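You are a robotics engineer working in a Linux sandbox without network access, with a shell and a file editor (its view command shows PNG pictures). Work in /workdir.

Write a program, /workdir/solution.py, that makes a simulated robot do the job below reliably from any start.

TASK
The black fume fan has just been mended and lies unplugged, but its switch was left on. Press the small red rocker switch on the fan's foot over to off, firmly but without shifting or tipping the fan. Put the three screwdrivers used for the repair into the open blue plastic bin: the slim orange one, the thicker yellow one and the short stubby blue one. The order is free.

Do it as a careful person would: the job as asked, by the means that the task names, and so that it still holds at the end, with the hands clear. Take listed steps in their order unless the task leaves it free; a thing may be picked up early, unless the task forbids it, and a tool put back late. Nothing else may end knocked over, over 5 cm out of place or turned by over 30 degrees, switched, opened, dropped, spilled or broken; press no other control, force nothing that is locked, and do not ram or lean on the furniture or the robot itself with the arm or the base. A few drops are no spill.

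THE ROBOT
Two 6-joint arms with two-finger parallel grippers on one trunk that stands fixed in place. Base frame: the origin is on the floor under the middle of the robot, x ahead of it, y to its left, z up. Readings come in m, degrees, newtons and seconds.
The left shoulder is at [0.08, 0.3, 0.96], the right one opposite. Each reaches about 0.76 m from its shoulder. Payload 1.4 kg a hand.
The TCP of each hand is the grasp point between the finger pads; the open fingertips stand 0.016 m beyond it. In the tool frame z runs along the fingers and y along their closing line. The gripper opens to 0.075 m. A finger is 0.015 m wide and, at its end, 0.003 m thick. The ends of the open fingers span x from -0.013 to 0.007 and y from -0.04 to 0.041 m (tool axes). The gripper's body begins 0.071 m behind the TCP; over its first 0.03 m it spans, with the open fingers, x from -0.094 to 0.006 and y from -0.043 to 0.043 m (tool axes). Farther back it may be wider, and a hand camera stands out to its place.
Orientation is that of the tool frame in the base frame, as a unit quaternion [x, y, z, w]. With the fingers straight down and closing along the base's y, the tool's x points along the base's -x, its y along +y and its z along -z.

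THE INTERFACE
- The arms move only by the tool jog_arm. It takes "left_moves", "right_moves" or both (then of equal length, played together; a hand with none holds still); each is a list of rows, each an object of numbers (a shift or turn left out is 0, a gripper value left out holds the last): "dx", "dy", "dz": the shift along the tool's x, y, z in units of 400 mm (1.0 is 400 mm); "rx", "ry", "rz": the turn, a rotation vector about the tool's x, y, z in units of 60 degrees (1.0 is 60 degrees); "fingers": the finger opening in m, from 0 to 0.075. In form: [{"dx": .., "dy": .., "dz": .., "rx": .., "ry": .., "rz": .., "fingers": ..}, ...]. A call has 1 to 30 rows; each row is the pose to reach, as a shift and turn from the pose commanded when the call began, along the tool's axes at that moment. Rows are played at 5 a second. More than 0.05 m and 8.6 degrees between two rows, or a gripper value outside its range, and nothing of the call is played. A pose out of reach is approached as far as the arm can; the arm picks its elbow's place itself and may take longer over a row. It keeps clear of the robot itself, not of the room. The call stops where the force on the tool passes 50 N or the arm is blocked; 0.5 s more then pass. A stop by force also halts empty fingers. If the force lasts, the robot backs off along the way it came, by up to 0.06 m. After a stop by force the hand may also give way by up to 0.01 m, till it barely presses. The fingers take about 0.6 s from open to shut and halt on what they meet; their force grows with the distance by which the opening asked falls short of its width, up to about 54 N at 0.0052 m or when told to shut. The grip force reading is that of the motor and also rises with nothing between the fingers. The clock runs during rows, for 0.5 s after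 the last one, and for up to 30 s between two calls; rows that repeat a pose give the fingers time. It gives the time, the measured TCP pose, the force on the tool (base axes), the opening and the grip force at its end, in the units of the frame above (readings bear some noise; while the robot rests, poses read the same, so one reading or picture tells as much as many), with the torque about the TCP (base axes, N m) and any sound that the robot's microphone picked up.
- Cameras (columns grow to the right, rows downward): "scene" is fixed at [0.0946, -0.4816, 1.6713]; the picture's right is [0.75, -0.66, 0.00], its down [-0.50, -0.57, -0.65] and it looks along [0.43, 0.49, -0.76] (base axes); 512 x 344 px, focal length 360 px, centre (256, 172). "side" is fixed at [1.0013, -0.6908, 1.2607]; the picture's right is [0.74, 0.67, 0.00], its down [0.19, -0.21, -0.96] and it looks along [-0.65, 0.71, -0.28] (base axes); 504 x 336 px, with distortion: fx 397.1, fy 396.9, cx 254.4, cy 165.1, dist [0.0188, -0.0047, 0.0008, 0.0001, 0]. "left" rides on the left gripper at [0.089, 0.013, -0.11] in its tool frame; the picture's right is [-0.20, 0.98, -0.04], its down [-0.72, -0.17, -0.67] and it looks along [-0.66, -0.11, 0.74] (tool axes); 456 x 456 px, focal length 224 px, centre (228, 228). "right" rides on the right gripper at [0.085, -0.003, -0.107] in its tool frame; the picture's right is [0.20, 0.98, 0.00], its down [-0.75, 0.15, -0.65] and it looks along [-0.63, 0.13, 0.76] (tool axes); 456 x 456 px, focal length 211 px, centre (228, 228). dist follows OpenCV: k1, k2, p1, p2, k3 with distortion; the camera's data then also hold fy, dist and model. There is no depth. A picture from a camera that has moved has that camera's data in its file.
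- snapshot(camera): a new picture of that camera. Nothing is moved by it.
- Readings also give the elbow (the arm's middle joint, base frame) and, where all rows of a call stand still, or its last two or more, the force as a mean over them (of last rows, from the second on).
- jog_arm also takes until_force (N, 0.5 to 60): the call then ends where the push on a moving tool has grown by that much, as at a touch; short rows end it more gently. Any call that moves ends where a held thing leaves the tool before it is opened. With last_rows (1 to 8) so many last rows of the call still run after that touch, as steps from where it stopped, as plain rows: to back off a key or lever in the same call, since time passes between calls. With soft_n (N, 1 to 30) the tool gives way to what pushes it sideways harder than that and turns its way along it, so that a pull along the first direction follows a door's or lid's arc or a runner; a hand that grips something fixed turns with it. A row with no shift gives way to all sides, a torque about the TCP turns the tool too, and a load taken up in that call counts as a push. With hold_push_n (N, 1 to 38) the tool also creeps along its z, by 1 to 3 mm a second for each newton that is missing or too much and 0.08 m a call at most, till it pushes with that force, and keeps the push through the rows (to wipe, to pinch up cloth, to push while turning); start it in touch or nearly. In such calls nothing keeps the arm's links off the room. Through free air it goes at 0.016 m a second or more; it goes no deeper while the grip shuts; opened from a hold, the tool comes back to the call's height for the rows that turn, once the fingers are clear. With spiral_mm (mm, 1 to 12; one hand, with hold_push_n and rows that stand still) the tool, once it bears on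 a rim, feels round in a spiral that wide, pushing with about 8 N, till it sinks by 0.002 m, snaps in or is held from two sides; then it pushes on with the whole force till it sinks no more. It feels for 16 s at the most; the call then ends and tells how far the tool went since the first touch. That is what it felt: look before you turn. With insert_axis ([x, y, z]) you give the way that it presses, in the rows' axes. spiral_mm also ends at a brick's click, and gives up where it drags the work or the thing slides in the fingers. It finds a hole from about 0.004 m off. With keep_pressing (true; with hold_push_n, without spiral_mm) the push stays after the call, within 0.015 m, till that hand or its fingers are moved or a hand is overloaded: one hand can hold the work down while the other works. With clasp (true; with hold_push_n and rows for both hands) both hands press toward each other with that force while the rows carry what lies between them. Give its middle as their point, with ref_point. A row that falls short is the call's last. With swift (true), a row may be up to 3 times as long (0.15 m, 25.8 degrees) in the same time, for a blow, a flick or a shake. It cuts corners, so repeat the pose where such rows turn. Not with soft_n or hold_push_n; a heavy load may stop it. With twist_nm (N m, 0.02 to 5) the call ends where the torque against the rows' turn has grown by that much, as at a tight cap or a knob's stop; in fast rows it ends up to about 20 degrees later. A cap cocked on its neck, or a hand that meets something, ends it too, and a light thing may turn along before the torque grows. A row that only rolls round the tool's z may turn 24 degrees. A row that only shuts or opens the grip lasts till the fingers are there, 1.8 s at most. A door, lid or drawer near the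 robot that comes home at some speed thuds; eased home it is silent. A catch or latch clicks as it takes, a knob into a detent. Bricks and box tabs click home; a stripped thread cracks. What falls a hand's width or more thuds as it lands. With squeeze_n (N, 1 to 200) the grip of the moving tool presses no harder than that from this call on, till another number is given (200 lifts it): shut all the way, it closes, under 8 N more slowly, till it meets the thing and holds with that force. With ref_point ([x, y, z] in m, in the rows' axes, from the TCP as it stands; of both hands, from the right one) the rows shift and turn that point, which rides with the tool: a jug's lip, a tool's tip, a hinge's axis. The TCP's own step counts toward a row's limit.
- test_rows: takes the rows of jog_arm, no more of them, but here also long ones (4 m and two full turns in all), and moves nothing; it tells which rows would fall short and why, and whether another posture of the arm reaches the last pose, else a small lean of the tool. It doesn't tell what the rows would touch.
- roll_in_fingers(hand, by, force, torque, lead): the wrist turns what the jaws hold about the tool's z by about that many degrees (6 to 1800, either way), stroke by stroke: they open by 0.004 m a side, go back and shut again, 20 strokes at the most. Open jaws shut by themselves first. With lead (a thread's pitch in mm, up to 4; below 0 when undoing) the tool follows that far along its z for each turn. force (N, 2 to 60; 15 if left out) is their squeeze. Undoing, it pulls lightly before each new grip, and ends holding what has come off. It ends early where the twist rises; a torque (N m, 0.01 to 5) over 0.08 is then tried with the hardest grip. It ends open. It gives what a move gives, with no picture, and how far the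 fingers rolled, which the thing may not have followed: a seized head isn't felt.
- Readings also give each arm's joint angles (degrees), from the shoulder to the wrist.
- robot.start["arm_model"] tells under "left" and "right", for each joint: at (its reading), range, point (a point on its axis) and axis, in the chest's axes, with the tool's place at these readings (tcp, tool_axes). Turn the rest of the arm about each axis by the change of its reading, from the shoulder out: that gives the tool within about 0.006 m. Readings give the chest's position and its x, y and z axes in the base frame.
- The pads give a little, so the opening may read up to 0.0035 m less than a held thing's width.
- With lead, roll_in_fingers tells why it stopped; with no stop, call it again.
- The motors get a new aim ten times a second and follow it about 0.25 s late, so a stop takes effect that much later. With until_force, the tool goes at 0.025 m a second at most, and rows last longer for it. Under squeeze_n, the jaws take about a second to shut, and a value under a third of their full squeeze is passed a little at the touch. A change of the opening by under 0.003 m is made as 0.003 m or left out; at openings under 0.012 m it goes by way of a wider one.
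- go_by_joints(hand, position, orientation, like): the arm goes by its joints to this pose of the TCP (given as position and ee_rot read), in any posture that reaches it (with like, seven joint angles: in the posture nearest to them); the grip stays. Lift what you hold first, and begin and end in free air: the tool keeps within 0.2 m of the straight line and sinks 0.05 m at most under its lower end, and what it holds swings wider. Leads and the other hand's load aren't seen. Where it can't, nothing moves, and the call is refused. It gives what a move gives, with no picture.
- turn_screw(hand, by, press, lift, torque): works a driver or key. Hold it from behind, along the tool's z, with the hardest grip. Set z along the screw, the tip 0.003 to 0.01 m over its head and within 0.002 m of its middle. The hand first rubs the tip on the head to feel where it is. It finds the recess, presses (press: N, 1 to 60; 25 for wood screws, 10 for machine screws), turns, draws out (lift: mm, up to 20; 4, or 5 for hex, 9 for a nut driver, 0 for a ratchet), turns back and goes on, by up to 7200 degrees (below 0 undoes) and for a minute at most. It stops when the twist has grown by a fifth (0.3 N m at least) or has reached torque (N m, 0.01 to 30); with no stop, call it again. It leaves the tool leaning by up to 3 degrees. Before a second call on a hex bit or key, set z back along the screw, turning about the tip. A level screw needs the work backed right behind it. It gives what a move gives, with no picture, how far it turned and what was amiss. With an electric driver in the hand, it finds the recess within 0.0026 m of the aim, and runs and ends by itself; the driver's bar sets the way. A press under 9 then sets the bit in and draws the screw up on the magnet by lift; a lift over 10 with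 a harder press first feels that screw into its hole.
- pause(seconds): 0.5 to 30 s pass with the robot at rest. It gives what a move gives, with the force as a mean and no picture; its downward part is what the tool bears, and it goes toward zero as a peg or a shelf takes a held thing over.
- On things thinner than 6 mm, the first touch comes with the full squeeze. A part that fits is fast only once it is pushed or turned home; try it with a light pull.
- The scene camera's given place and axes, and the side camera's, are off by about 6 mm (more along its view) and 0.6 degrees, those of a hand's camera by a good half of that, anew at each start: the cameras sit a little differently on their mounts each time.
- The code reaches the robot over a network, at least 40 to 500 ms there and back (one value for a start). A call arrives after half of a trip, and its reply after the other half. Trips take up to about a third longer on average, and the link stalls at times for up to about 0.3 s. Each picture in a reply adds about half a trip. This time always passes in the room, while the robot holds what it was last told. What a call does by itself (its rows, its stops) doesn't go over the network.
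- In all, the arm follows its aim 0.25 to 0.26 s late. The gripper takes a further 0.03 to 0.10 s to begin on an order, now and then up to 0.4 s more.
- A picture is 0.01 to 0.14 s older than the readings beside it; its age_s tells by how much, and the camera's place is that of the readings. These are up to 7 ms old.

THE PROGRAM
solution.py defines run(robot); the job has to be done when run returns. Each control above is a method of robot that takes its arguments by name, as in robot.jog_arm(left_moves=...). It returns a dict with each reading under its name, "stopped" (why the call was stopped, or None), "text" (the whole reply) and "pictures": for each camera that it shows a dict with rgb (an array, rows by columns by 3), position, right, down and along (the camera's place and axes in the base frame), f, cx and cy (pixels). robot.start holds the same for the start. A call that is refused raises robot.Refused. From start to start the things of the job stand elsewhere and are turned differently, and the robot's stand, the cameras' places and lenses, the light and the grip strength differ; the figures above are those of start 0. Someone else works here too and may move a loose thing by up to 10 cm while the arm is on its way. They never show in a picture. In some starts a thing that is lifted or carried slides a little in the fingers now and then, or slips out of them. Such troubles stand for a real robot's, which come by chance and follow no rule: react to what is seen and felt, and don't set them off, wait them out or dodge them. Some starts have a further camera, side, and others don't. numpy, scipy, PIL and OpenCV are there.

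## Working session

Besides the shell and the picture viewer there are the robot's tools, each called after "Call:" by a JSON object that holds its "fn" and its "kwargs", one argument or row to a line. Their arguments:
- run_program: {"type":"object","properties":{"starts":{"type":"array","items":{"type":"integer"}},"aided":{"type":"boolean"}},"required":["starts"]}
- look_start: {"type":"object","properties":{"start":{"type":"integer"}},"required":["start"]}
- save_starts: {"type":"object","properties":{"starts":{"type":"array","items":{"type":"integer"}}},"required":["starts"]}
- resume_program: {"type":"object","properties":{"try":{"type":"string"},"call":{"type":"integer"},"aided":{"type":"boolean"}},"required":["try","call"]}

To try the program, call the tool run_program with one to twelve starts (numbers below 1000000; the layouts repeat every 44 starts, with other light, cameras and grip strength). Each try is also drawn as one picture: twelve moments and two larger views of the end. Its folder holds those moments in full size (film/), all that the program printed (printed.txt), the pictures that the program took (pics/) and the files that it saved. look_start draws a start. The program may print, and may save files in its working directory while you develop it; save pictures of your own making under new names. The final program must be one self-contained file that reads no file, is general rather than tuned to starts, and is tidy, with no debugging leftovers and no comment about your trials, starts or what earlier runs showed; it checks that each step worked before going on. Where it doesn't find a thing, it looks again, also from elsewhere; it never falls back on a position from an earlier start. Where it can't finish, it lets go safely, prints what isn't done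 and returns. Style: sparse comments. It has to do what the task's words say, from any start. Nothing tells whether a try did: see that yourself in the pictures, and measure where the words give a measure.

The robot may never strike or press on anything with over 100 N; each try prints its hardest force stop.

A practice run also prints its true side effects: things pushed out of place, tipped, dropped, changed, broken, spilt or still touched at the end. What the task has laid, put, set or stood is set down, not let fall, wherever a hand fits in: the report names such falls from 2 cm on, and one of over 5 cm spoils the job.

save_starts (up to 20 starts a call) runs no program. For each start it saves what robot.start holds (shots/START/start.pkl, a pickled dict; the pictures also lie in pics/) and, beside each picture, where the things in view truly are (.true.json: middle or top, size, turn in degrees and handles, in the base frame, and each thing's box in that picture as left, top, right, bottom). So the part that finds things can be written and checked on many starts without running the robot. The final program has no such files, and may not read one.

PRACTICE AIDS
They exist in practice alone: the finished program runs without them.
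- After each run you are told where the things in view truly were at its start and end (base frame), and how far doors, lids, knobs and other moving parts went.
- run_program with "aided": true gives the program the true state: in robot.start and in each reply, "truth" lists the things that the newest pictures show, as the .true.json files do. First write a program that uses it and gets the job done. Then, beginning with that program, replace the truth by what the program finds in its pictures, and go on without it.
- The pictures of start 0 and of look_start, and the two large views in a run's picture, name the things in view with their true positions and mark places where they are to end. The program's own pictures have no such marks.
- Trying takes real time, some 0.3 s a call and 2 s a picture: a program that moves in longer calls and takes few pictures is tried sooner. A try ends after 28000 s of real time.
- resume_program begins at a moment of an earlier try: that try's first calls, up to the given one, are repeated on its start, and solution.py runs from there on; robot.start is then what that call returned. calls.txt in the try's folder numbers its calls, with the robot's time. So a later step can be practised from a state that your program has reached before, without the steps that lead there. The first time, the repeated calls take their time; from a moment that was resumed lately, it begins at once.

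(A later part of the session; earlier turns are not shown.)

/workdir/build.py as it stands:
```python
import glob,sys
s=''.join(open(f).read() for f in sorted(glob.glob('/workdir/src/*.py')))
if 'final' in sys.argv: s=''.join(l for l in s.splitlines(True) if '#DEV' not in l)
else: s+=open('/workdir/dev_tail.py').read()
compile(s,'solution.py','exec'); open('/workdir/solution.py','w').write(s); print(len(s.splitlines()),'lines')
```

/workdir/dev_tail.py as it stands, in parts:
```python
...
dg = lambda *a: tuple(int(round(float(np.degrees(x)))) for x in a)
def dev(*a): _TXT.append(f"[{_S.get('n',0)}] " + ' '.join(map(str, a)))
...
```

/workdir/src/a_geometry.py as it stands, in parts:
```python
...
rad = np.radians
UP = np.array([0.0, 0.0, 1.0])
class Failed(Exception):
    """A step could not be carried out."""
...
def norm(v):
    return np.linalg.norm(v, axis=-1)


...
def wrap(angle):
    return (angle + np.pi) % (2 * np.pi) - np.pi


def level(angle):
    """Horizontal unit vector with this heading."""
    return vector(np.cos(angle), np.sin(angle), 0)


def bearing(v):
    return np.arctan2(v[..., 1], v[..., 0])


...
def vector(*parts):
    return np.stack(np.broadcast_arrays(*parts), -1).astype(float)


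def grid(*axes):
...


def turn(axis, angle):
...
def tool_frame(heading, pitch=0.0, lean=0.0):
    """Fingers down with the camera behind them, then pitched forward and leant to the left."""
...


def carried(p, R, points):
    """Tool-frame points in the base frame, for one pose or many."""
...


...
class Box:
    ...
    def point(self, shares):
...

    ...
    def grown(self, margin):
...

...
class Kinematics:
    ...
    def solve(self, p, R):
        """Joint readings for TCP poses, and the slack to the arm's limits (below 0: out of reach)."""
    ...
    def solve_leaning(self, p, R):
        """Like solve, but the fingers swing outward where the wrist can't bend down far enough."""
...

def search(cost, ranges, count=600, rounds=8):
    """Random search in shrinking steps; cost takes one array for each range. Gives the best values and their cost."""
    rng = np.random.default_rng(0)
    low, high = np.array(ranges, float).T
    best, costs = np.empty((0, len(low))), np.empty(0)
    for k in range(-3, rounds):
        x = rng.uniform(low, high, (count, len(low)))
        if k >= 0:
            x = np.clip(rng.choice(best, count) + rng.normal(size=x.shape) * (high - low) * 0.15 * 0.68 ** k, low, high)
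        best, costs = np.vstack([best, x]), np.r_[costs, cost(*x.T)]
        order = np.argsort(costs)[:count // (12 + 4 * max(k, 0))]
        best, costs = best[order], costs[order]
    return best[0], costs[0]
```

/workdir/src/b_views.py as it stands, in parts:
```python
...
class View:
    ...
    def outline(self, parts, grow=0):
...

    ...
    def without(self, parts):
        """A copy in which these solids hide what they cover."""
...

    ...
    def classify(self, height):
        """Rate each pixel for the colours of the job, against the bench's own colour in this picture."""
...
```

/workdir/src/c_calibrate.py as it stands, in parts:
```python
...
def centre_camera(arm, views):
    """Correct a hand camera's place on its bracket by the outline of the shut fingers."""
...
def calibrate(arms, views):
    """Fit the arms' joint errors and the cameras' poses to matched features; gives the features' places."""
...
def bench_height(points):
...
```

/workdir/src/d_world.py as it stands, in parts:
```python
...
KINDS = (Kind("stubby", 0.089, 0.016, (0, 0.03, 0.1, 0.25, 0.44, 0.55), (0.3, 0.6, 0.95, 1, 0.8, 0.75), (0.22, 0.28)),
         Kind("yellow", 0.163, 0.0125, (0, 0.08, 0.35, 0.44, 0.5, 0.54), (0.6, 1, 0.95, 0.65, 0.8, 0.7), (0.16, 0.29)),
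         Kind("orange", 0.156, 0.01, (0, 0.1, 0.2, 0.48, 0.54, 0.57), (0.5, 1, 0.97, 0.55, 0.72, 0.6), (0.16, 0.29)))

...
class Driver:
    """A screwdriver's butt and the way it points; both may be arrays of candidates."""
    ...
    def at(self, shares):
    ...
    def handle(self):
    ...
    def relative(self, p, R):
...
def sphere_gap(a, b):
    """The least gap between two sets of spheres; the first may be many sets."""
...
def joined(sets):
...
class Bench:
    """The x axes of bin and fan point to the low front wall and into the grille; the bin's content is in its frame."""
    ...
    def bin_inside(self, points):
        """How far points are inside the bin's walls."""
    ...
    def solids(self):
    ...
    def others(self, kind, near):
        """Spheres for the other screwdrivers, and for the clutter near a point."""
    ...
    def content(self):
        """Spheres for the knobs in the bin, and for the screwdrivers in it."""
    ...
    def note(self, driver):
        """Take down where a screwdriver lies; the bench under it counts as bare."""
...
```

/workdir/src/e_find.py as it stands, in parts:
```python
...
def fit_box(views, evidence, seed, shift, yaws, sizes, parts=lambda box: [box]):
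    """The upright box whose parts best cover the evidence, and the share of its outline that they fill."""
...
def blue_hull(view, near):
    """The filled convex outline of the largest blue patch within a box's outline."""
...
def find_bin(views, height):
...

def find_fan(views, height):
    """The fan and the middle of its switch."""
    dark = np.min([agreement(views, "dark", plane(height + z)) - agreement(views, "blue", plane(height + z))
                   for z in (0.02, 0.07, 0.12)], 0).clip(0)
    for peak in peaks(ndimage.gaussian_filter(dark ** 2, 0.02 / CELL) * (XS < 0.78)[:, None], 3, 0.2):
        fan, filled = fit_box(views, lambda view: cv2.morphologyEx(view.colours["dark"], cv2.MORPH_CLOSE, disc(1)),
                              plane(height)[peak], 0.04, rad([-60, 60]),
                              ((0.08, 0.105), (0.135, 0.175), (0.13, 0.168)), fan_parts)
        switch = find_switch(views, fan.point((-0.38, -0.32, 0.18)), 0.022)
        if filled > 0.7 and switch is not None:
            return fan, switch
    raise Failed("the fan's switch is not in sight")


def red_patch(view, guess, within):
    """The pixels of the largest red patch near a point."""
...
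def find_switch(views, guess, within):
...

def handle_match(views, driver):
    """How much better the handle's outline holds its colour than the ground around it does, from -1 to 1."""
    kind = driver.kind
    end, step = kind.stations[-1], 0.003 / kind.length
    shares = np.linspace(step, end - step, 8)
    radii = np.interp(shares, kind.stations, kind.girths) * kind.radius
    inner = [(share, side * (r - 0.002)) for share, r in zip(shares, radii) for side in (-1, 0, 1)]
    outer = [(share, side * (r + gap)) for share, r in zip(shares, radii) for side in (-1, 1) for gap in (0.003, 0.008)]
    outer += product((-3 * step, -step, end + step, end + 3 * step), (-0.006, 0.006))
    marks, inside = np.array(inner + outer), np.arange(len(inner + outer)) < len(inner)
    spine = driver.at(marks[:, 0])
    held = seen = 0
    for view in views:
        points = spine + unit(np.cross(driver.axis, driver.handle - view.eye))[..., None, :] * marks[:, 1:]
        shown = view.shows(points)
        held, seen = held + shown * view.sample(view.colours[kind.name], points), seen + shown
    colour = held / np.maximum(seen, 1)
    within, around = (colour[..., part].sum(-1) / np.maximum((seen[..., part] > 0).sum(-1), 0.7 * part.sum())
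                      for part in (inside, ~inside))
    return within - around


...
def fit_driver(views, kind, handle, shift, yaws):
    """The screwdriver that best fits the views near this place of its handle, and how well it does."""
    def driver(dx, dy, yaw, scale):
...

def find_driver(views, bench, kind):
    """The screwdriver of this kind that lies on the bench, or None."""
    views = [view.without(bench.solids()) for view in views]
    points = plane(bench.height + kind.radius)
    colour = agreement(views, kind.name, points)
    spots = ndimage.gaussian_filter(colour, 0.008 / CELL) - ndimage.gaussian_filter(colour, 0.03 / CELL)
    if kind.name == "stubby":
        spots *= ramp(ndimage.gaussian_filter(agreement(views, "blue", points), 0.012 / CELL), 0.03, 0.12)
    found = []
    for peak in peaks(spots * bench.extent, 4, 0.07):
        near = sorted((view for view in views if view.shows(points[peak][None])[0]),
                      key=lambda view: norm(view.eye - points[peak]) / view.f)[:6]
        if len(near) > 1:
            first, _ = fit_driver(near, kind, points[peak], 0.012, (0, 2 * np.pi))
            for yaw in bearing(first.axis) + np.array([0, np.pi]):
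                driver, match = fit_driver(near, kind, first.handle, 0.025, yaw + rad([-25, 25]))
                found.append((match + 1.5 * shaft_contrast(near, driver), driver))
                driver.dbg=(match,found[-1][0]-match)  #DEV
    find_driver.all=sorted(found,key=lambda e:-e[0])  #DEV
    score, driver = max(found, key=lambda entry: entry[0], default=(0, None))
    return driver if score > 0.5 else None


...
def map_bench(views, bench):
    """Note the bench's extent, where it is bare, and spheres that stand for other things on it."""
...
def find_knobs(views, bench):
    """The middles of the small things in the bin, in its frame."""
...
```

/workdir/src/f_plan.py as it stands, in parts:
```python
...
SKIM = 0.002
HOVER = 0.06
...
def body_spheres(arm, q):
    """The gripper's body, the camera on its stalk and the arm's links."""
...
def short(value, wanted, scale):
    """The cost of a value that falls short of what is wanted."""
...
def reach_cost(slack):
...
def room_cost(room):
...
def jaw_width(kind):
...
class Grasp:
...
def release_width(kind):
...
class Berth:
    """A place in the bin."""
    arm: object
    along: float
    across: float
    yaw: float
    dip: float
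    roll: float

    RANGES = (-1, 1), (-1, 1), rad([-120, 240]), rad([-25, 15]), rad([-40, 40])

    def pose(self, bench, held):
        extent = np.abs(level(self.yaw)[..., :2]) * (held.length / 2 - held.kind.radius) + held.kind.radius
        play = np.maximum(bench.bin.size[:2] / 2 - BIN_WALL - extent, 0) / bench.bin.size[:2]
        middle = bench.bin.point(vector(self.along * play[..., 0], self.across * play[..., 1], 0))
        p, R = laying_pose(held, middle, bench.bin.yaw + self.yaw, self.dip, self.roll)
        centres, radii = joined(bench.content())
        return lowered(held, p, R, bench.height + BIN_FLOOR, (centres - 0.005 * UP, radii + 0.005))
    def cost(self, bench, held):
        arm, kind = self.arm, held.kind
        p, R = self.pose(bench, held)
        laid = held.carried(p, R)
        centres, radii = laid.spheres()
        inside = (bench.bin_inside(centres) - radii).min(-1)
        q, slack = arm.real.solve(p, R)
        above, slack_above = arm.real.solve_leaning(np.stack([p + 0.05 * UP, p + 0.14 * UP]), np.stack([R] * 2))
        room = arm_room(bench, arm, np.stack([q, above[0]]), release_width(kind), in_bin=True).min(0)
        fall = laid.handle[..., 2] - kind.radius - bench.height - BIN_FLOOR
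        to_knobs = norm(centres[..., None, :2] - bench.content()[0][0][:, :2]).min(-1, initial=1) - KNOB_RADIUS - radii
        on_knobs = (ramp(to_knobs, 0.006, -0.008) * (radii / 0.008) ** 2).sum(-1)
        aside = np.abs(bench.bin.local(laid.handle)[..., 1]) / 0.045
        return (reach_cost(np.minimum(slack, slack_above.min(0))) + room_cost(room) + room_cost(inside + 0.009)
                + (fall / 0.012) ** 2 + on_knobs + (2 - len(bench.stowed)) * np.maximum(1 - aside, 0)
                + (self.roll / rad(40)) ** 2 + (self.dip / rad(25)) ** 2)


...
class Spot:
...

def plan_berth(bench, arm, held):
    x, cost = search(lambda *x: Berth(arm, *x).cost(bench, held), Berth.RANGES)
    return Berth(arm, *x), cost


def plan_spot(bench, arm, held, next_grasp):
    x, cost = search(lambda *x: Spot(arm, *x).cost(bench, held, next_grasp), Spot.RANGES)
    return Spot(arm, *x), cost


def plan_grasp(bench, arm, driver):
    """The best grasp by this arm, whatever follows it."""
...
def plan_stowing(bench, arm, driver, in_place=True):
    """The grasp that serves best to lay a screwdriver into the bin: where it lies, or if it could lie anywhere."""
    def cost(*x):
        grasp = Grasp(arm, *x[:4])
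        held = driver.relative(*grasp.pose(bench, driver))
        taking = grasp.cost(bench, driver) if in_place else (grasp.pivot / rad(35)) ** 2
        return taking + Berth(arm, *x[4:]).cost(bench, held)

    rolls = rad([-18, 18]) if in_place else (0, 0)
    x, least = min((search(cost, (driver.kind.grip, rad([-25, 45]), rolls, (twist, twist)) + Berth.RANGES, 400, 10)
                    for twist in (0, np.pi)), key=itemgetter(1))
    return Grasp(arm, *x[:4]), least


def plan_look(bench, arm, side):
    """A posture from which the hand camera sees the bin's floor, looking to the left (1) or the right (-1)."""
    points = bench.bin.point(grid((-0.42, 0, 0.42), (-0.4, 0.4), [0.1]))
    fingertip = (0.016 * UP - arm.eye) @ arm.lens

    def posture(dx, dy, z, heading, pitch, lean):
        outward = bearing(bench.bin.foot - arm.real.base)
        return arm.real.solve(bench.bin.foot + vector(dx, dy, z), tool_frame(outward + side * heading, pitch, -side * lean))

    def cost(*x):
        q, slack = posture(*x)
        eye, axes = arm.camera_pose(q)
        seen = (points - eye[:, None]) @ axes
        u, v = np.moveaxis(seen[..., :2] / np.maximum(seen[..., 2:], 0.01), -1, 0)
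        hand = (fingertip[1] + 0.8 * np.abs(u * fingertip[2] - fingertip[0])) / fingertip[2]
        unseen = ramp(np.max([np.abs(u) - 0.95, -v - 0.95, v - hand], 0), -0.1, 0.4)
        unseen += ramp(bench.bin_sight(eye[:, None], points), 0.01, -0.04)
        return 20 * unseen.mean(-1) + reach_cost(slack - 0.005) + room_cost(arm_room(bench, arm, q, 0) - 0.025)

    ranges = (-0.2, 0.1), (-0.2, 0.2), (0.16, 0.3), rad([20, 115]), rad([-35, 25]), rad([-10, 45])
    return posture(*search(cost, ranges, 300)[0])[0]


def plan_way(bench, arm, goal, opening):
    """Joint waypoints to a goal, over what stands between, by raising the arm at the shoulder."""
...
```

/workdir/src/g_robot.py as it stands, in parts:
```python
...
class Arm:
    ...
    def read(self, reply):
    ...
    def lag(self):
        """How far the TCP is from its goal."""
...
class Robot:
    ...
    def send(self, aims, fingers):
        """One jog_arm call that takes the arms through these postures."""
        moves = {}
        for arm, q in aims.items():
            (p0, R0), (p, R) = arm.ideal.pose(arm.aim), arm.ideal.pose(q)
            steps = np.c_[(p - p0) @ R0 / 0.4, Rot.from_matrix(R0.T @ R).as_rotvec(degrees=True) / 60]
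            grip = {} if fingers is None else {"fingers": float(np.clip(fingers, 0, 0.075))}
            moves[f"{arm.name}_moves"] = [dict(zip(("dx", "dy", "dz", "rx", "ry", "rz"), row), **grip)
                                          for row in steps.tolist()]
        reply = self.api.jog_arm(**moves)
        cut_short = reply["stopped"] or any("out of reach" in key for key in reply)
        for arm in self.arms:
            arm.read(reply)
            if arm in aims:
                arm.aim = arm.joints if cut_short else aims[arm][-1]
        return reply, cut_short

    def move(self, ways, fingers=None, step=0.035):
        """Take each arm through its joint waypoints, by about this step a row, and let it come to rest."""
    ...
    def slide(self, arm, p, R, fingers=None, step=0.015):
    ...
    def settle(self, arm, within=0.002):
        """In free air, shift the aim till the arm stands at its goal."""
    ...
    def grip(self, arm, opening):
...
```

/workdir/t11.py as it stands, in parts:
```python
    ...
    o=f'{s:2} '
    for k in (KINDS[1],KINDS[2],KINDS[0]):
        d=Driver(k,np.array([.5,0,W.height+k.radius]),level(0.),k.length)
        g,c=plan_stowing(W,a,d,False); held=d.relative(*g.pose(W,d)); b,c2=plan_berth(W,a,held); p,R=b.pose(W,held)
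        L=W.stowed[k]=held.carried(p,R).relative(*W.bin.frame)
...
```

View /workdir/v/a.png

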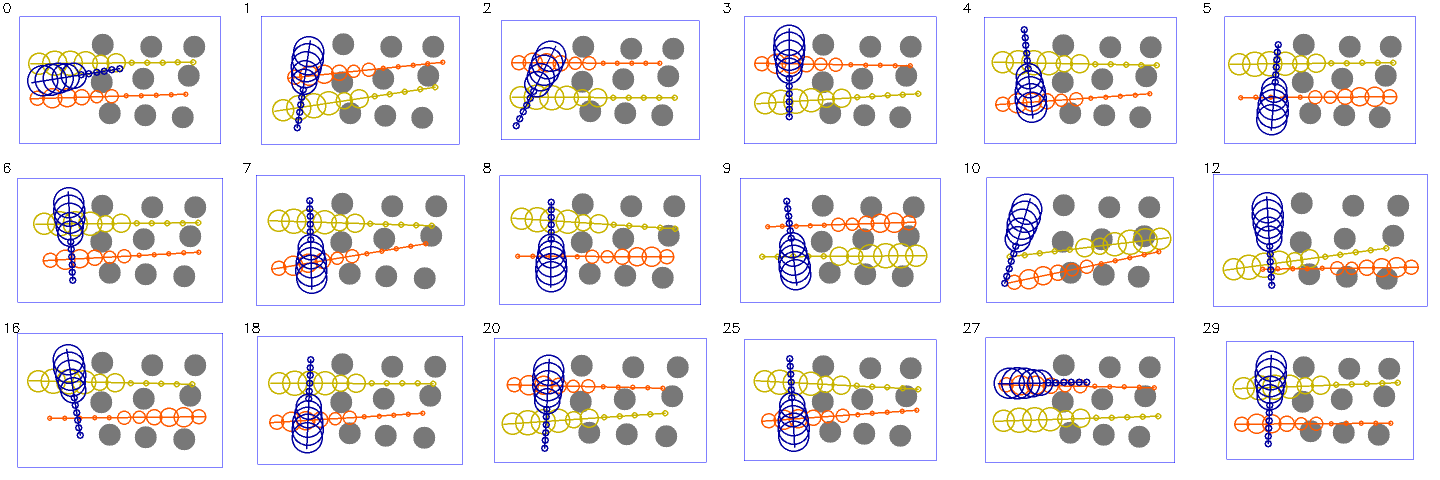

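```bash
cd /workdir && python - <<'E'
s=open('/workdir/src/a_geometry.py').read()
s=s.replace("def search(cost, ranges, count=600, rounds=8):","def search(cost, ranges, count=600, rounds=8, seed=None):")
s=s.replace('''        if k >= 0:
''','''        if k == -1 and seed is not None:
            x = np.clip(seed + (x - (low + high) / 2) * 0.1, low, high)
        if k >= 0:
''')
open('/workdir/src/a_geometry.py','w').write(s)
s=open('/workdir/src/d_world.py').read()
s=s.replace("0.8, 0.7), (0.16, 0.29))","0.8, 0.7), (0.15, 0.31))").replace("0.72, 0.6), (0.16, 0.29))","0.72, 0.6), (0.15, 0.35))")
open('/workdir/src/d_world.py','w').write(s)
s=open('/workdir/src/f_plan.py').read()
s=s.replace('''        fall = laid.handle''','''        room = np.minimum(room, sphere_gap(body_spheres(arm, q), joined(bench.content())))
        fall = laid.handle''')
a=s.index('def plan_berth'); b=s.index('def plan_spot')
s=s[:a]+'''def plan_berth(bench, arm, held, seed=None):
    x, cost = search(lambda *x: Berth(arm, *x).cost(bench, held), Berth.RANGES, 1200, seed=seed)
    return Berth(arm, *x), cost


'''+s[b:]
a=s.index('    rolls = rad([-18'); b=s.index('def plan_look')
s=s[:a]+'''    rolls, plans = rad([-18, 18]) if in_place else (0, 0), []
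    for twist, yaw in product((0, np.pi), rad([0, 180] + [-90, 90] * (driver.kind.length < bench.bin.size[1]).item())):
        ranges = [driver.kind.grip, rad([-25, 45]), rolls, (twist, twist), *Berth.RANGES]
        ranges[6] = yaw + rad([-45, 45])
        plans.append(search(cost, ranges, 250, 10))
    x, least = min(plans, key=itemgetter(1))
    return Grasp(arm, *x[:4]), least, x[4:]


'''+s[b:]
s=s.replace("rad([-120, 240]), rad([-25, 15])","rad([-135, 225]), rad([-25, 15])")
open('/workdir/src/f_plan.py','w').write(s)
E
sed -i 's/for k in (KINDS\[1\],KINDS\[2\],KINDS\[0\]):/for k in KINDS:/; s/g,c=plan_stowing/g,c,sd=plan_stowing/; s/plan_berth(W,a,held)/plan_berth(W,a,held,sd)/' t11.py
time OMP_NUM_THREADS=1 python t11.py 0 1 2 3 4 5 6 7 8 9 10 12 16 18 20 25 27 29
```

```text
 0 |  3.5  3.5 g(7, 0) b(8, -11) f9 r14 |  5.7  5.8 g(-3, 0) b(-4, 13) f11 r12 |  7.6  7.5 g(10, 0) b(-4, 7) f30 r19 
 1 |  7.4  5.9 g(43, 180) b(-17, -24) f6 r8 | 14.2 14.0 g(13, 0) b(-10, -7) f34 r17 | 13.9 14.0 g(-6, 180) b(2, 39) f21 r7 
 2 |  3.6  3.4 g(-14, 0) b(-10, -16) f3 r12 |  6.7  6.5 g(15, 0) b(-7, 12) f17 r13 |  6.0  5.8 g(-4, 0) b(-16, 11) f19 r16 
 3 |  4.1  4.1 g(-5, 0) b(0, 5) f5 r14 |  6.5  5.6 g(31, 180) b(-13, -16) f12 r14 |  8.6  8.6 g(3, 0) b(-13, -10) f31 r20 
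 4 |  2.4  2.4 g(-8, 0) b(6, 13) f3 r16 |  5.5  5.0 g(-17, 0) b(-8, -16) f10 r16 |  6.1  6.1 g(6, 0) b(-6, -13) f17 r16 
 5 |  5.2  4.3 g(29, 180) b(11, 10) f6 r10 |  8.7  7.0 g(43, 180) b(-1, -13) f11 r10 |  5.0  5.0 g(8, 0) b(-17, 11) f17 r17 
 6 |  3.8  3.2 g(28, 180) b(6, -13) f7 r14 |  5.7  5.3 g(22, 180) b(2, 12) f14 r16 |  4.4  4.3 g(8, 0) b(-11, 10) f13 r16 
 7 |  2.6  2.6 g(8, 0) b(-7, 3) f8 r14 |  8.1  8.1 g(-1, 0) b(-8, 12) f15 r19 |  5.4  5.3 g(-7, 0) b(-4, -12) f16 r19 
 8 |  3.0  2.6 g(-20, 0) b(5, 13) f3 r13 |  9.6  9.5 g(11, 0) b(11, 11) f30 r19 |  3.9  3.6 g(19, 180) b(4, 10) f11 r15 
 9 |  9.7  6.2 g(-6, 0) b(4, -29) f12 r8 | 10.8 10.2 g(30, 0) b(-10, 11) f16 r15 |  9.9  8.8 g(29, 0) b(-18, -40) f16 r7 
10 |  8.2  7.1 g(26, 0) b(5, 40) f9 r7 | 19.9 18.5 g(38, 0) b(3, -40) f19 r7 | 17.0 16.2 g(33, 180) b(-21, -35) f31 r8 
12 |  2.2  2.1 g(-11, 0) b(6, -15) f6 r17 |  7.7  7.6 g(17, 180) b(-6, 11) f14 r18 |  8.6  8.1 g(-9, 0) b(-13, -8) f21 r8 
16 |  2.9  2.8 g(-12, 0) b(3, -8) f1 r11 |  5.8  4.2 g(42, 180) b(-1, -13) f12 r15 |  3.4  3.4 g(-7, 0) b(-11, 13) f15 r19 
18 |  1.9  1.8 g(-9, 0) b(0, 14) f3 r17 |  4.3  4.3 g(-9, 0) b(-10, -17) f7 r17 |  6.1  5.7 g(18, 180) b(-4, -11) f17 r18 
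20 |  3.3  3.3 g(3, 0) b(9, -12) f11 r15 |  8.5  7.7 g(5, 180) b(-1, 7) f18 r9 |  4.4  4.3 g(8, 0) b(-12, 10) f14 r16 
25 |  3.2  3.2 g(-6, 0) b(9, 13) f5 r14 |  7.1  7.1 g(-3, 0) b(2, -15) f16 r13 |  6.9  6.9 g(-7, 0) b(-7, -12) f18 r14 
27 |  4.1  3.5 g(-6, 0) b(6, -15) f8 r15 |  6.9  6.9 g(-1, 0) b(-3, 8) f15 r11 |  8.1  6.9 g(35, 180) b(-3, 13) f17 r12 
29 |  6.0  5.5 g(14, 0) b(6, -13) f12 r11 |  8.7  8.6 g(13, 0) b(2, 10) f22 r13 |  7.0  6.0 g(28, 180) b(-10, 9) f16 r13 
real	1m11.213s
user	1m10.963s
sys	0m0.164s
```

View /workdir/v/a.png

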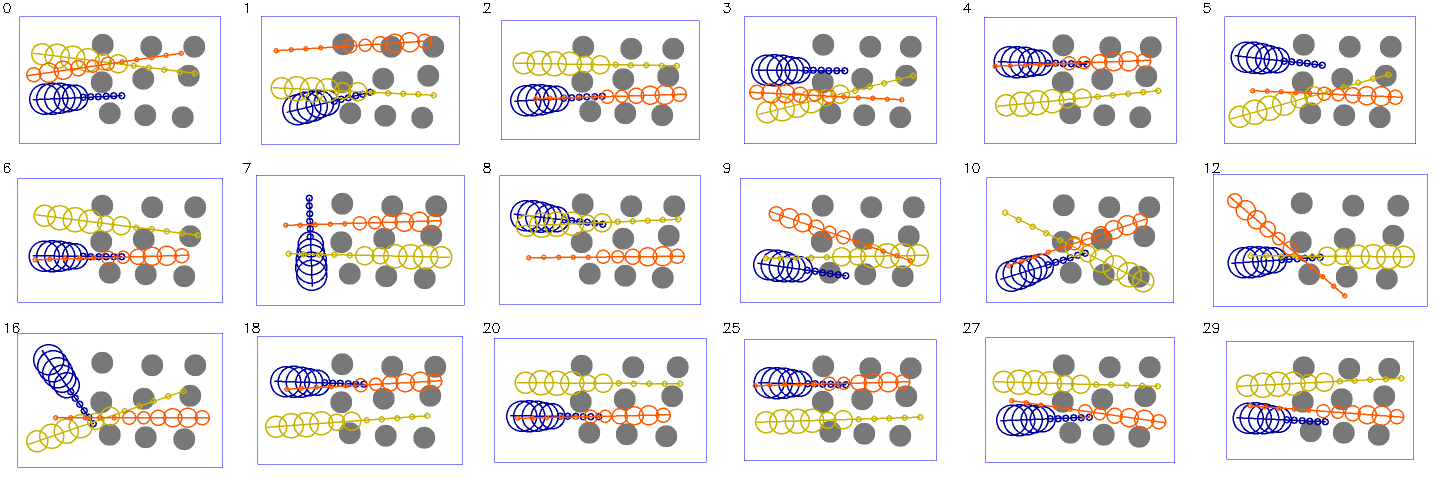

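```bash
cd /workdir && python - <<'E'
s=open('/workdir/src/g_robot.py').read()
s=s.replace('''            if arm in aims:
                arm.aim = arm.joints if cut_short else aims[arm][-1]
''','''            if arm in aims:
                arm.aim, arm.goal = (arm.joints, arm.joints) if cut_short else (aims[arm][-1], arm.goal)
''')
open('/workdir/src/g_robot.py','w').write(s)

s=open('/workdir/src/e_find.py').read()
s=s.replace('''def find_fan(''','''def refit_bin(views, box, shift):
    """The bin's place and heading once more, near the known ones; its size stays."""
    return fit_box(views, lambda view: blue_hull(view, box.grown(shift)), box.foot, shift,
                   box.yaw + np.array([-6, 6]) * shift, np.c_[box.size, box.size])


def find_fan(''')
s=s.replace('''def handle_match(''','''def rocker_tilt(view, fan, switch):
    """The rocker's tilt, above 0 when its end by the grille is up (on); None if it is not seen."""
    patch = red_patch(view, switch, 0.022)
    if patch is None or len(patch) < 30:
        return None

    def shape(pixels):
        spread = np.cov(pixels.T)
        return spread / np.trace(spread)

    def misfit(tilt):
        corners = carried(switch, turn(2, fan.yaw) @ turn(1, -tilt), grid((-0.01, 0.01), (-0.0065, 0.0065), (-0.002, 0.002)))
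        return np.abs(shape(np.argwhere(view.outline([corners]))[:, ::-1]) - shape(patch)).sum()

    return min(rad(np.arange(-30, 31, 2)), key=misfit)


def handle_match(''')
s=s.replace('''def find_driver(''','''def fit_held(view, held):
    """Where a screwdriver sits in the fingers by the hand's own picture, and how well that fits."""
    def driver(slide, depth, pivot):
        return Driver(held.kind, held.butt + held.axis * np.asarray(slide)[..., None], held.axis,
                      held.length).carried(vector(0, 0, depth), turn(1, pivot))

    def cost(slide, depth, pivot):
        change = np.abs(slide) / 0.01 + np.abs(depth) / 0.003 + np.abs(pivot) / 0.1
        return 0.01 * change - handle_match([view], driver(slide, depth, pivot).carried(view.tcp, view.tool))

    x, least = search(cost, ((-0.035, 0.035), (-0.005, 0.008), rad([-35, 35])), 200)
    fit_held.dbg = x  #DEV
    return driver(*x), -least


def find_in_bin(views, bench, kind):
    """The screwdriver of this kind that lies in the bin, and how well it fits."""
    def driver(along, across, z, yaw):
        middle = bench.bin.point(vector(along, across, 0)) + vector(0, 0, z)
        return Driver(kind, middle - level(yaw) * kind.length / 2, level(yaw), kind.length)

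    def cost(*x):
        candidate = driver(*x)
        return short(bench.bin_inside(candidate.at([0, 1])).min(-1), -0.005, 0.02) - handle_match(views, candidate)

    x, least = search(cost, ((-0.42, 0.42), (-0.42, 0.42), (0.012, 0.045), (0, 2 * np.pi)), 900)
    return driver(*x), -least


def find_driver(''')
open('/workdir/src/e_find.py','w').write(s)

s=open('/workdir/src/f_plan.py').read()
s=s.replace('def plan_look(','''def pressing_pose(point, R):
    return point - R @ (0.003, 0, 0.016), R


def plan_press(bench, arm):
    """The turn of the hand for the switch: leant away from the grille, with the camera looking along it."""
    def frame(heading, pitch, lean):
        return tool_frame(bench.fan.yaw + heading, pitch, -np.sign(heading) * lean)

    def cost(heading, pitch, lean):
        q, slack = arm.real.solve(*pressing_pose(bench.switch + 0.008 * level(bench.fan.yaw), frame(heading, pitch, lean)))
        body = body_spheres(arm, q)
        room = np.minimum(bench.room(body), sphere_gap(body, bench.others(None, bench.switch)))
        return (reach_cost(slack - 0.008) + room_cost(room) + (heading > 0) + (pitch / rad(15)) ** 2
                + (np.cos(heading) / rad(8)) ** 2 + ((lean - rad(35)) / rad(8)) ** 2)

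    x, least = search(cost, rad([(-110, 110), (-15, 25), (30, 55)]))
    return frame(*x), least


def plan_look(''')
open('/workdir/src/f_plan.py','w').write(s)
E
cat > src/h_job.py <<'E'


# ---------------------------------------------------------------- the job

PARK = 0.27, 0.36, 1.09, 0, 24
AHEAD = 0.40, 0.28, 1.12, -10, 29
MIDDLE = 0.36, 0.08, 1.12, -10, 29
FORWARD = 0.45, 0.0, 1.11, -20, 37, -14
ACROSS = 0.46, 0.16, 1.11, -100, 10, 33
TOO_COSTLY = 60


class Job:
    def __init__(self, api):
        self.robot = Robot(api)
        self.bench = None

    # -- getting about and looking

    def look(self, camera):
        view = self.robot.look(camera)
        view.classify(self.bench.height)
        return view

    def look_from(self, arm, posture):
        self.travel(arm, posture, None if arm.held else 0)
        return self.look(arm.name)

    def travel(self, arm, goal, fingers=None):
        """Move one arm through free air, with the other one parked."""
        for other in self.robot.arms:
            if other is not arm:
                self.park(other)
        self.robot.move({arm: plan_way(self.bench, arm, goal, max(arm.opening, fingers or 0))}, fingers)

    def hover(self, arm, p, R, fingers=None):
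        self.travel(arm, arm.real.solve_leaning(p, R)[0], fingers)
        self.robot.settle(arm)

    def park(self, arm):
        goal = arm.posture(*PARK)
        if norm(arm.goal - goal) > 0.05:
            self.robot.move({arm: plan_way(self.bench, arm, goal, arm.opening) if self.bench else goal})

    def survey(self):
        robot, views = self.robot, []
        left, right = robot.arms
        for k, stop in enumerate(({left: PARK, right: PARK}, {left: MIDDLE, right: AHEAD}, {left: FORWARD}, {left: ACROSS},
                                  {left: AHEAD, right: MIDDLE}, {right: FORWARD}, {right: ACROSS})):
            robot.move({arm: arm.posture(*pose) for arm, pose in stop.items()}, fingers=0)
            views += [robot.look(camera) for camera in [arm.name for arm in stop] + (robot.fixed if k == 0 else [])]
        for arm in robot.arms:
            centre_camera(arm, [view for view in views if view.arm is arm])
        height, _ = bench_height(calibrate(robot.arms, views))
        for view in views:
            view.classify(height)
        bench = Bench(height, find_bin(views, height), *find_fan(views, height))
        map_bench(views, bench)
        self.bench = bench
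        self.note_drivers(views)

    def note_drivers(self, views):
        """Find the screwdrivers that should be on the bench; gives the kinds that are not seen."""
        bench = self.bench
        away = list(bench.stowed) + [arm.held.kind for arm in self.robot.arms if arm.held]
        found = {kind: find_driver(views, bench, kind) for kind in KINDS if kind not in away}
        bench.lying.clear()
        for driver in filter(None, found.values()):
            bench.note(driver)
        dev('seen', {k.name: d and ((d.handle[:2] * 1e3).round(), np.array(d.dbg) * 100) for k, d in found.items()})  #DEV
        return [kind for kind, driver in found.items() if driver is None]

    def look_round(self):
        """After a surprise, look from one place after another till everything is found again."""
        bench, (left, right) = self.bench, self.robot.arms
        views = []
        for arm in (right, left):
            for pose in (ACROSS, FORWARD, MIDDLE, AHEAD):
                views.append(self.look_from(arm, arm.posture(*pose)))
            if arm is right:
                views += [self.look(camera) for camera in self.robot.fixed + [left.name]]
            missing = self.note_drivers(views)
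            if not missing:
                return
        views = self.look_into_bin()
        for kind in missing:
            driver, match = find_in_bin(views, bench, kind)
            dev('  in bin?', kind.name, round(match, 2))  #DEV
            if match > 0.5:
                bench.stowed[kind] = driver.relative(*bench.bin.frame)

    def look_into_bin(self):
        bench, arm = self.bench, self.robot.right
        views = [self.look_from(arm, plan_look(bench, arm, side)) for side in (1, -1)]
        box, filled = refit_bin(views, bench.bin, 0.025)
        dev('bin', (box.foot - bench.bin.foot)[:2] * 1e3, dg(box.yaw - bench.bin.yaw), round(filled, 2))  #DEV
        bench.bin = box
        if bench.knobs is None:
            bench.knobs = find_knobs(views, bench)
            dev('knobs', len(bench.knobs))  #DEV
        return views

    # -- the switch

    def switch_off(self):
        robot, bench = self.robot, self.bench
        (R, cost), arm = min(((plan_press(bench, arm), arm) for arm in robot.arms), key=lambda plan: plan[0][1])
        inward, along = level(bench.fan.yaw), level(bearing(R[:, 0]))
        dev('press', arm.name, round(cost, 1), dg(np.arccos(-R[2, 2])))  #DEV
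        near = 0.025 * UP - 0.012 * inward
        self.hover(arm, *pressing_pose(bench.switch + 0.06 * UP - 0.05 * inward + 0.06 * along, R), 0)
        views = [self.look(arm.name)]
        switch = find_switch(views * 2, bench.switch, 0.03)
        if switch is None:
            raise Failed("the switch is not where it was")
        watch = pressing_pose(switch + near - 0.005 * along, R)
        robot.slide(arm, *watch)
        robot.settle(arm)
        views.append(self.look(arm.name))
        switch = find_switch(views, switch, 0.025)
        dev('  switch', (switch - bench.switch) * 1e3, round((switch[2] - bench.height) * 1e3, 1), 'tilt', dg(rocker_tilt(views[-1], bench.fan, switch)))  #DEV
        for offset, give in ((0.007, 0.011), (0.01, 0.014), (0.004, 0.014), (0.007, 0.022)):
            clicked = self.press(arm, switch + offset * inward, R, give)
            robot.slide(arm, *watch)
            view = self.look(arm.name)
            tilt = rocker_tilt(view, bench.fan, switch)
            dev('  clicked', clicked, dg(tilt))  #DEV
            if clicked:
                break
        robot.slide(arm, *pressing_pose(switch + 0.06 * UP - 0.05 * inward, R))

    def press(self, arm, point, R, give):
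        """Press straight down on a point till it clicks or the arm has given way by this much."""
        robot = self.robot
        robot.slide(arm, *pressing_pose(point + 0.012 * UP, R))
        robot.settle(arm, 0.001)
        aim = point.copy()
        for _ in range(12):
            reply = robot.slide(arm, *pressing_pose(aim, R), step=0.005)
            dev('   ', (aim + arm.lag - point) * 1e3, round(arm.lag[2] * 1e3, 1), arm.force)  #DEV
            if "click" in str(reply.get("heard")) or arm.lag[2] > give:
                break
            aim[:2] = point[:2] - np.clip(0.7 * arm.lag[:2], -0.004, 0.004)
            aim[2] -= 0.003
        robot.slide(arm, *pressing_pose(point + 0.012 * UP, R))
        return "click" in str(reply.get("heard"))

    # -- the screwdrivers

    def touch_down(self, arm, p, R):
        """Lower the hand till it bears lightly; gives the height at which it does, above the one expected."""
        for depth in (0.006, 0.012, 0.018):
            self.robot.slide(arm, p - depth * UP, R)
            dev('  touch', depth, arm.lag * 1e3, arm.force)  #DEV
            if arm.lag[2] > 0.005:
                break
        return arm.lag[2] - depth

    def pick(self, grasp, kind):
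        robot, bench, arm = self.robot, self.bench, grasp.arm
        driver = bench.lying[kind]
        self.hover(arm, *grasp.hover(bench, driver), jaw_width(kind))
        seen, match = fit_driver([self.look(arm.name).without(bench.solids())], kind, driver.handle, 0.025,
                                 bearing(driver.axis) + rad([-25, 25]))
        dev('  close', round(match, 2), (seen.handle - driver.handle)[:2] * 1e3, dg(wrap(bearing(seen.axis) - bearing(driver.axis))), round(seen.length * 1e3), round(grasp.cost(bench, seen), 1))  #DEV
        if match < 0.45:
            raise Failed(f"the {kind.name} screwdriver is not where it was")
        bench.note(seen)
        robot.slide(arm, *grasp.hover(bench, seen))
        p, R = grasp.pose(bench, seen)
        arm.rise = self.touch_down(arm, p - SKIM * UP, R)
        if arm.rise < 0.014:
            robot.slide(arm, p + arm.rise * UP, R)
            robot.grip(arm, 0)
            arm.held = bench.lying.pop(kind).relative(p, R)
        dev('  grip', round(arm.opening * 1e3, 1), 'rise', round(arm.rise * 1e3, 1), arm.lag * 1e3)  #DEV
        robot.slide(arm, *grasp.hover(bench, seen))
        self.check_hold(arm)

    def check_hold(self, arm):
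        if arm.opening < 0.002:
            arm.held = None
        if not arm.held:
            raise Failed("the screwdriver is not in the hand")
        view = self.look(arm.name)
        held, match = fit_held(view, arm.held)
        dev('  hold', round(arm.opening * 1e3, 1), round(match, 2), fit_held.dbg * (1e3, 1e3, 57.3))  #DEV
        return view

    def lay(self, arm, p, R, above, opening, clear):
        robot = self.robot
        robot.slide(arm, p + (arm.rise + 0.02) * UP, R)
        robot.settle(arm)
        robot.slide(arm, p + (arm.rise + clear) * UP, R, step=0.006)
        dev('  down', arm.lag * 1e3, arm.force, round(arm.opening * 1e3, 1))  #DEV
        self.look(arm.name)  #DEV
        laid = arm.held.carried(p, R)
        if arm.lag[2] < 0.016:
            robot.grip(arm, opening)
            arm.held = None
        robot.slide(arm, p + above * UP, R)
        if arm.held:
            raise Failed("something is in the way")
        self.look(arm.name)
        return laid

    def lay_on_bench(self, arm, next_grasp):
        bench, kind = self.bench, arm.held.kind
        spot, cost = plan_spot(bench, arm, arm.held, next_grasp)
        dev(f'  spot {cost:.1f} {spot.x:.2f} {spot.y:.2f} {dg(spot.yaw, spot.roll)}')  #DEV
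        p, R = spot.pose(bench, arm.held)
        self.hover(arm, p + HOVER * UP, R)
        self.check_hold(arm)
        laid = self.lay(arm, p, R, HOVER, jaw_width(kind), -0.002)
        bench.note(Driver(kind, vector(*laid.butt[:2], bench.height + kind.radius), level(bearing(laid.axis)), laid.length))

    def lay_in_bin(self, arm, seed):
        bench, kind = self.bench, arm.held.kind
        berth, cost = plan_berth(bench, arm, arm.held, seed)
        dev(f'  berth {cost:.1f} {berth.along:.1f} {berth.across:.1f} {dg(berth.yaw, berth.dip, berth.roll)}')  #DEV
        p, R = berth.pose(bench, arm.held)
        self.hover(arm, p + 0.14 * UP, R)
        box, filled = refit_bin([self.check_hold(arm)], bench.bin, 0.025)
        dev('  bin', (box.foot - bench.bin.foot)[:2] * 1e3, dg(box.yaw - bench.bin.yaw), round(filled, 2))  #DEV
        bench.stowed[kind] = self.lay(arm, p, R, 0.14, release_width(kind), 0).relative(*bench.bin.frame)

    def stow(self, kind):
        bench, right = self.bench, self.robot.right
        relays = 0
        for _ in range(6):
            try:
                arm = next((arm for arm in self.robot.arms if arm.held), None)
                if arm is None:
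                    if kind not in bench.lying:
                        raise Failed(f"the {kind.name} screwdriver is not in sight")
                    driver = bench.lying[kind]
                    grasp, cost, seed = plan_stowing(bench, right, driver)
                    ideal, least, _ = plan_stowing(bench, right, driver, in_place=False)
                    direct = cost < least + 2 + 5 * relays
                    dev(kind.name, f'direct {cost:.1f} {grasp.share:.2f} {dg(grasp.pivot, grasp.roll, grasp.twist)} ideal {least:.1f} {dg(ideal.pivot, ideal.twist)}')  #DEV
                    if not direct:
                        grasp, cost = min((plan_grasp(bench, arm, driver) for arm in self.robot.arms), key=itemgetter(1))
                        dev(f'  relay {grasp.arm.name} {cost:.1f} {grasp.share:.2f} {dg(grasp.pivot, grasp.roll, grasp.twist)}')  #DEV
                    self.pick(grasp, kind)
                    arm = grasp.arm
                if direct:
                    self.lay_in_bin(arm, seed)
                else:
                    self.lay_on_bench(arm, ideal)
                    relays += 1
            except Failed as reason:
                dev('FAILED', reason)  #DEV
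                self.look_round()
            if kind in bench.stowed:
                return
        raise Failed(f"the {kind.name} screwdriver is not in the bin")


def run(robot):
    job = Job(robot)
    job.survey()
    job.look_into_bin()
    for kind in KINDS:
        job.stow(kind)
    job.look_into_bin()
    job.switch_off()
    for arm in job.robot.arms:
        job.park(arm)
E
python build.py
```

```text
1515 lines
```

Call:
{"fn": "run_program", "kwargs": {
  "starts": [3,0,12],
  "aided": true
}}

```text
start 3: the program ran to its end; ended at 271 s after 159 calls; force stops 0; side effects: none; picture: runs/010_start3/film.png
truly, at the start (base frame, m): fume fan switch middle [0.564, 0.163, 0.824], turned to 12.0 degrees (shut -12.0, open 12.0); fume fan middle [0.606, 0.204, 0.87], turned -101.0 degrees; flat screwdriver middle [0.734, 0.055, 0.805], turned 58.0 degrees; knob bin middle [0.548, -0.244, 0.856], turned -179.0 degrees; stubby screwdriver middle [0.51, -0.003, 0.813], turned 112.0 degrees; cross-head screwdriver middle [0.673, -0.08, 0.812], turned 0.0 degrees; barrel knob middle [0.514, -0.174, 0.808], turned -85.0 degrees; skirted knob middle [0.543, -0.178, 0.809], turned -132.0 degrees; fan rotor middle [0.606, 0.204, 0.876], turned to 0.0 degrees (shut 0.0, open 360.0); dome knob middle [0.584, -0.183, 0.811], turned -179.0 degrees; fume fan cord middle [0.649, 0.298, 0.822]; fume fan plug middle [0.654, 0.336, 0.816], turned -88.0 degrees; roll of copper tape middle [0.766, 0.198, 0.823], turned -90.0 degrees; black test lead middle [0.779, -0.11, 0.831]; red test lead middle [0.81, -0.175, 0.841]
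truly, at the end (base frame, m): fume fan switch middle [0.564, 0.163, 0.824], turned to 12.0 degrees (shut -12.0, open 12.0); fume fan middle [0.606, 0.204, 0.87], turned -101.0 degrees; flat screwdriver middle [0.524, -0.248, 0.813], turned 89.0 degrees; knob bin middle [0.548, -0.244, 0.856], turned -179.0 degrees; stubby screwdriver middle [0.573, -0.292, 0.817], turned 97.0 degrees; cross-head screwdriver middle [0.574, -0.244, 0.823], turned -89.0 degrees; fan rotor middle [0.606, 0.204, 0.876], turned to 0.0 degrees (shut 0.0, open 360.0); fume fan cord middle [0.649, 0.298, 0.822]; fume fan plug middle [0.654, 0.336, 0.816], turned -88.0 degrees; roll of copper tape middle [0.766, 0.198, 0.823], turned -90.0 degrees; spare pickup middle [0.847, 0.301, 0.807], turned -111.0 degrees; preamp battery middle [0.862, 0.179, 0.807], turned -158.0 degrees; black test probe middle [0.867, 0.086, 0.804], turned -17.0 degrees; neck screw middle [0.835, 0.423, 0.801], turned 12.0 degrees; dome knob middle [0.553, -0.262, 0.811], turned 150.0 degrees; barrel knob middle [0.514, -0.174, 0.808], turned -85.0 degrees
truly, parts that move: fume fan switch turns from -12 (shut) to 12 (open) degrees: 12 at the start, 12 to 12 on the way, 12 at the end; fan rotor turns from 0 (shut) to 360 (open) degrees: 0 at the start, 0 to 0 on the way, 0 at the end; range dial turns from 0 (shut) to 240 (open) degrees: 0 at the start, 0 to 0 on the way, 0 at the end; zero knob turns from -120 (shut) to 120 (open) degrees: 0 at the start, 0 to 0 on the way, 0 at the end
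Traceback (most recent call last):
  File "solution.py", line 1511, in run
    try: _run(_Api(robot))
         ~~~~^^^^^^^^^^^^^
  File "solution.py", line 1471, in run
    job.switch_off()
    ~~~~~~~~~~~~~~^^
  File "solution.py", line 1320, in switch_off
    raise Failed("the switch is not where it was")
<run_path>.Failed: the switch is not where it was

start 0: the program ran to its end; ended at 311 s after 158 calls; force stops 0; side effects: none; picture: runs/010_start0/film.png
truly, at the start (base frame, m): fume fan switch middle [0.531, 0.237, 0.863], turned to 12.0 degrees (shut -12.0, open 12.0); fume fan middle [0.563, 0.287, 0.913], turned -85.0 degrees; flat screwdriver middle [0.611, 0.118, 0.843], turned 165.0 degrees; knob bin middle [0.584, -0.298, 0.893], turned 93.0 degrees; stubby screwdriver middle [0.526, 0.014, 0.852], turned 33.0 degrees; cross-head screwdriver middle [0.668, -0.104, 0.851], turned 1.0 degrees; fan rotor middle [0.563, 0.287, 0.92], turned to 0.0 degrees (shut 0.0, open 360.0); fume fan cord middle [0.642, 0.27, 0.877]; fume fan plug middle [0.646, 0.32, 0.856], turned -89.0 degrees; dome knob middle [0.566, -0.301, 0.85], turned 62.0 degrees; skirted knob middle [0.565, -0.264, 0.846], turned 109.0 degrees; barrel knob middle [0.576, -0.331, 0.846], turned 15.0 degrees; barrel knob middle [0.607, -0.295, 0.846], turned -79.0 degrees; skirted knob middle [0.611, -0.331, 0.846], turned -126.0 degrees; dome knob middle [0.613, -0.263, 0.85], turned -32.0 degrees; dome knob middle [0.649, -0.331, 0.85], turned 93.0 degrees
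truly, at the end (base frame, m): fume fan switch middle [0.531, 0.237, 0.863], turned to 12.0 degrees (shut -12.0, open 12.0); fume fan middle [0.563, 0.287, 0.913], turned -85.0 degrees; flat screwdriver middle [0.562, -0.321, 0.858], turned 14.0 degrees; knob bin middle [0.584, -0.298, 0.893], turned 93.0 degrees; stubby screwdriver middle [0.537, -0.284, 0.855], turned 1.0 degrees; cross-head screwdriver middle [0.581, -0.31, 0.852], turned -178.0 degrees; fan rotor middle [0.563, 0.287, 0.92], turned to 0.0 degrees (shut 0.0, open 360.0); fume fan cord middle [0.642, 0.27, 0.877]; fume fan plug middle [0.646, 0.32, 0.856], turned -89.0 degrees; roll of copper tape middle [0.781, 0.172, 0.861], turned -100.0 degrees; spare pickup middle [0.825, 0.281, 0.845], turned -56.0 degrees; neck screw middle [0.818, 0.396, 0.839], turned -29.0 degrees; barrel knob middle [0.576, -0.331, 0.846], turned 15.0 degrees; bass neck middle [0.732, 0.645, 0.856], turned -89.0 degrees; neck screw middle [0.857, 0.436, 0.839], turned 15.0 degrees; barrel knob middle [0.593, -0.273, 0.846], turned -78.0 degrees
truly, parts that move: fume fan switch turns from -12 (shut) to 12 (open) degrees: 12 at the start, 12 to 12 on the way, 12 at the end; fan rotor turns from 0 (shut) to 360 (open) degrees: 0 at the start, 0 to 0 on the way, 0 at the end
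Traceback (most recent call last):
  File "solution.py", line 1511, in run
    try: _run(_Api(robot))
         ~~~~^^^^^^^^^^^^^
  File "solution.py", line 1471, in run
    job.switch_off()
    ~~~~~~~~~~~~~~^^
  File "solution.py", line 1320, in switch_off
    raise Failed("the switch is not where it was")
<run_path>.Failed: the switch is not where it was

start 12: the program ran to its end; ended at 512 s after 241 calls; force stops 0; side effects: none; picture: runs/010_start12/film.png
truly, at the start (base frame, m): fume fan switch middle [0.619, 0.214, 0.914], turned to 12.0 degrees (shut -12.0, open 12.0); fume fan middle [0.643, 0.27, 0.964], turned -76.0 degrees; flat screwdriver middle [0.716, 0.132, 0.894], turned 22.0 degrees; knob bin middle [0.555, -0.25, 0.948], turned -169.0 degrees; stubby screwdriver middle [0.51, 0.138, 0.903], turned 31.0 degrees; cross-head screwdriver middle [0.677, 0.017, 0.903], turned 3.0 degrees; barrel knob middle [0.59, -0.254, 0.897], turned 113.0 degrees; skirted knob middle [0.585, -0.216, 0.898], turned -28.0 degrees; dome knob middle [0.58, -0.176, 0.901], turned -169.0 degrees; fume fan cord middle [0.645, 0.346, 0.938]; fan rotor middle [0.643, 0.27, 0.97], turned to -0.0 degrees (shut 0.0, open 360.0); fume fan plug middle [0.623, 0.456, 0.908], turned -65.0 degrees
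truly, at the end (base frame, m): fume fan switch middle [0.619, 0.214, 0.914], turned to 12.0 degrees (shut -12.0, open 12.0); fume fan middle [0.643, 0.27, 0.964], turned -76.0 degrees; flat screwdriver middle [0.565, -0.239, 0.934], turned -88.0 degrees; knob bin middle [0.555, -0.25, 0.948], turned -169.0 degrees; stubby screwdriver middle [0.585, -0.293, 0.907], turned 102.0 degrees; cross-head screwdriver middle [0.571, -0.252, 0.913], turned -82.0 degrees; fan rotor middle [0.643, 0.27, 0.97], turned to -0.0 degrees (shut 0.0, open 360.0); fume fan cord middle [0.645, 0.346, 0.938]; fume fan plug middle [0.623, 0.456, 0.908], turned -65.0 degrees; roll of copper tape middle [0.764, 0.31, 0.913], turned -98.0 degrees; black test probe middle [0.887, 0.16, 0.892], turned -12.0 degrees; preamp battery middle [0.869, 0.382, 0.895], turned -179.0 degrees; black test lead middle [0.792, -0.03, 0.92]; barrel knob middle [0.592, -0.253, 0.897], turned 112.0 degrees; red test probe middle [0.895, 0.049, 0.896], turned -3.0 degrees; spare pickup middle [0.883, 0.498, 0.896], turned -124.0 degrees
truly, parts that move: fume fan switch turns from -12 (shut) to 12 (open) degrees: 12 at the start, 12 to 12 on the way, 12 at the end; fan rotor turns from 0 (shut) to 360 (open) degrees: -0 at the start, -0 to -0 on the way, -0 at the end; range dial turns from 0 (shut) to 240 (open) degrees: 0 at the start, 0 to 0 on the way, 0 at the end
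Traceback (most recent call last):
  File "solution.py", line 1511, in run
    try: _run(_Api(robot))
         ~~~~^^^^^^^^^^^^^
  File "solution.py", line 1471, in run
    job.switch_off()
    ~~~~~~~~~~~~~~^^
  File "solution.py", line 1320, in switch_off
    raise Failed("the switch is not where it was")
<run_path>.Failed: the switch is not where it was
```

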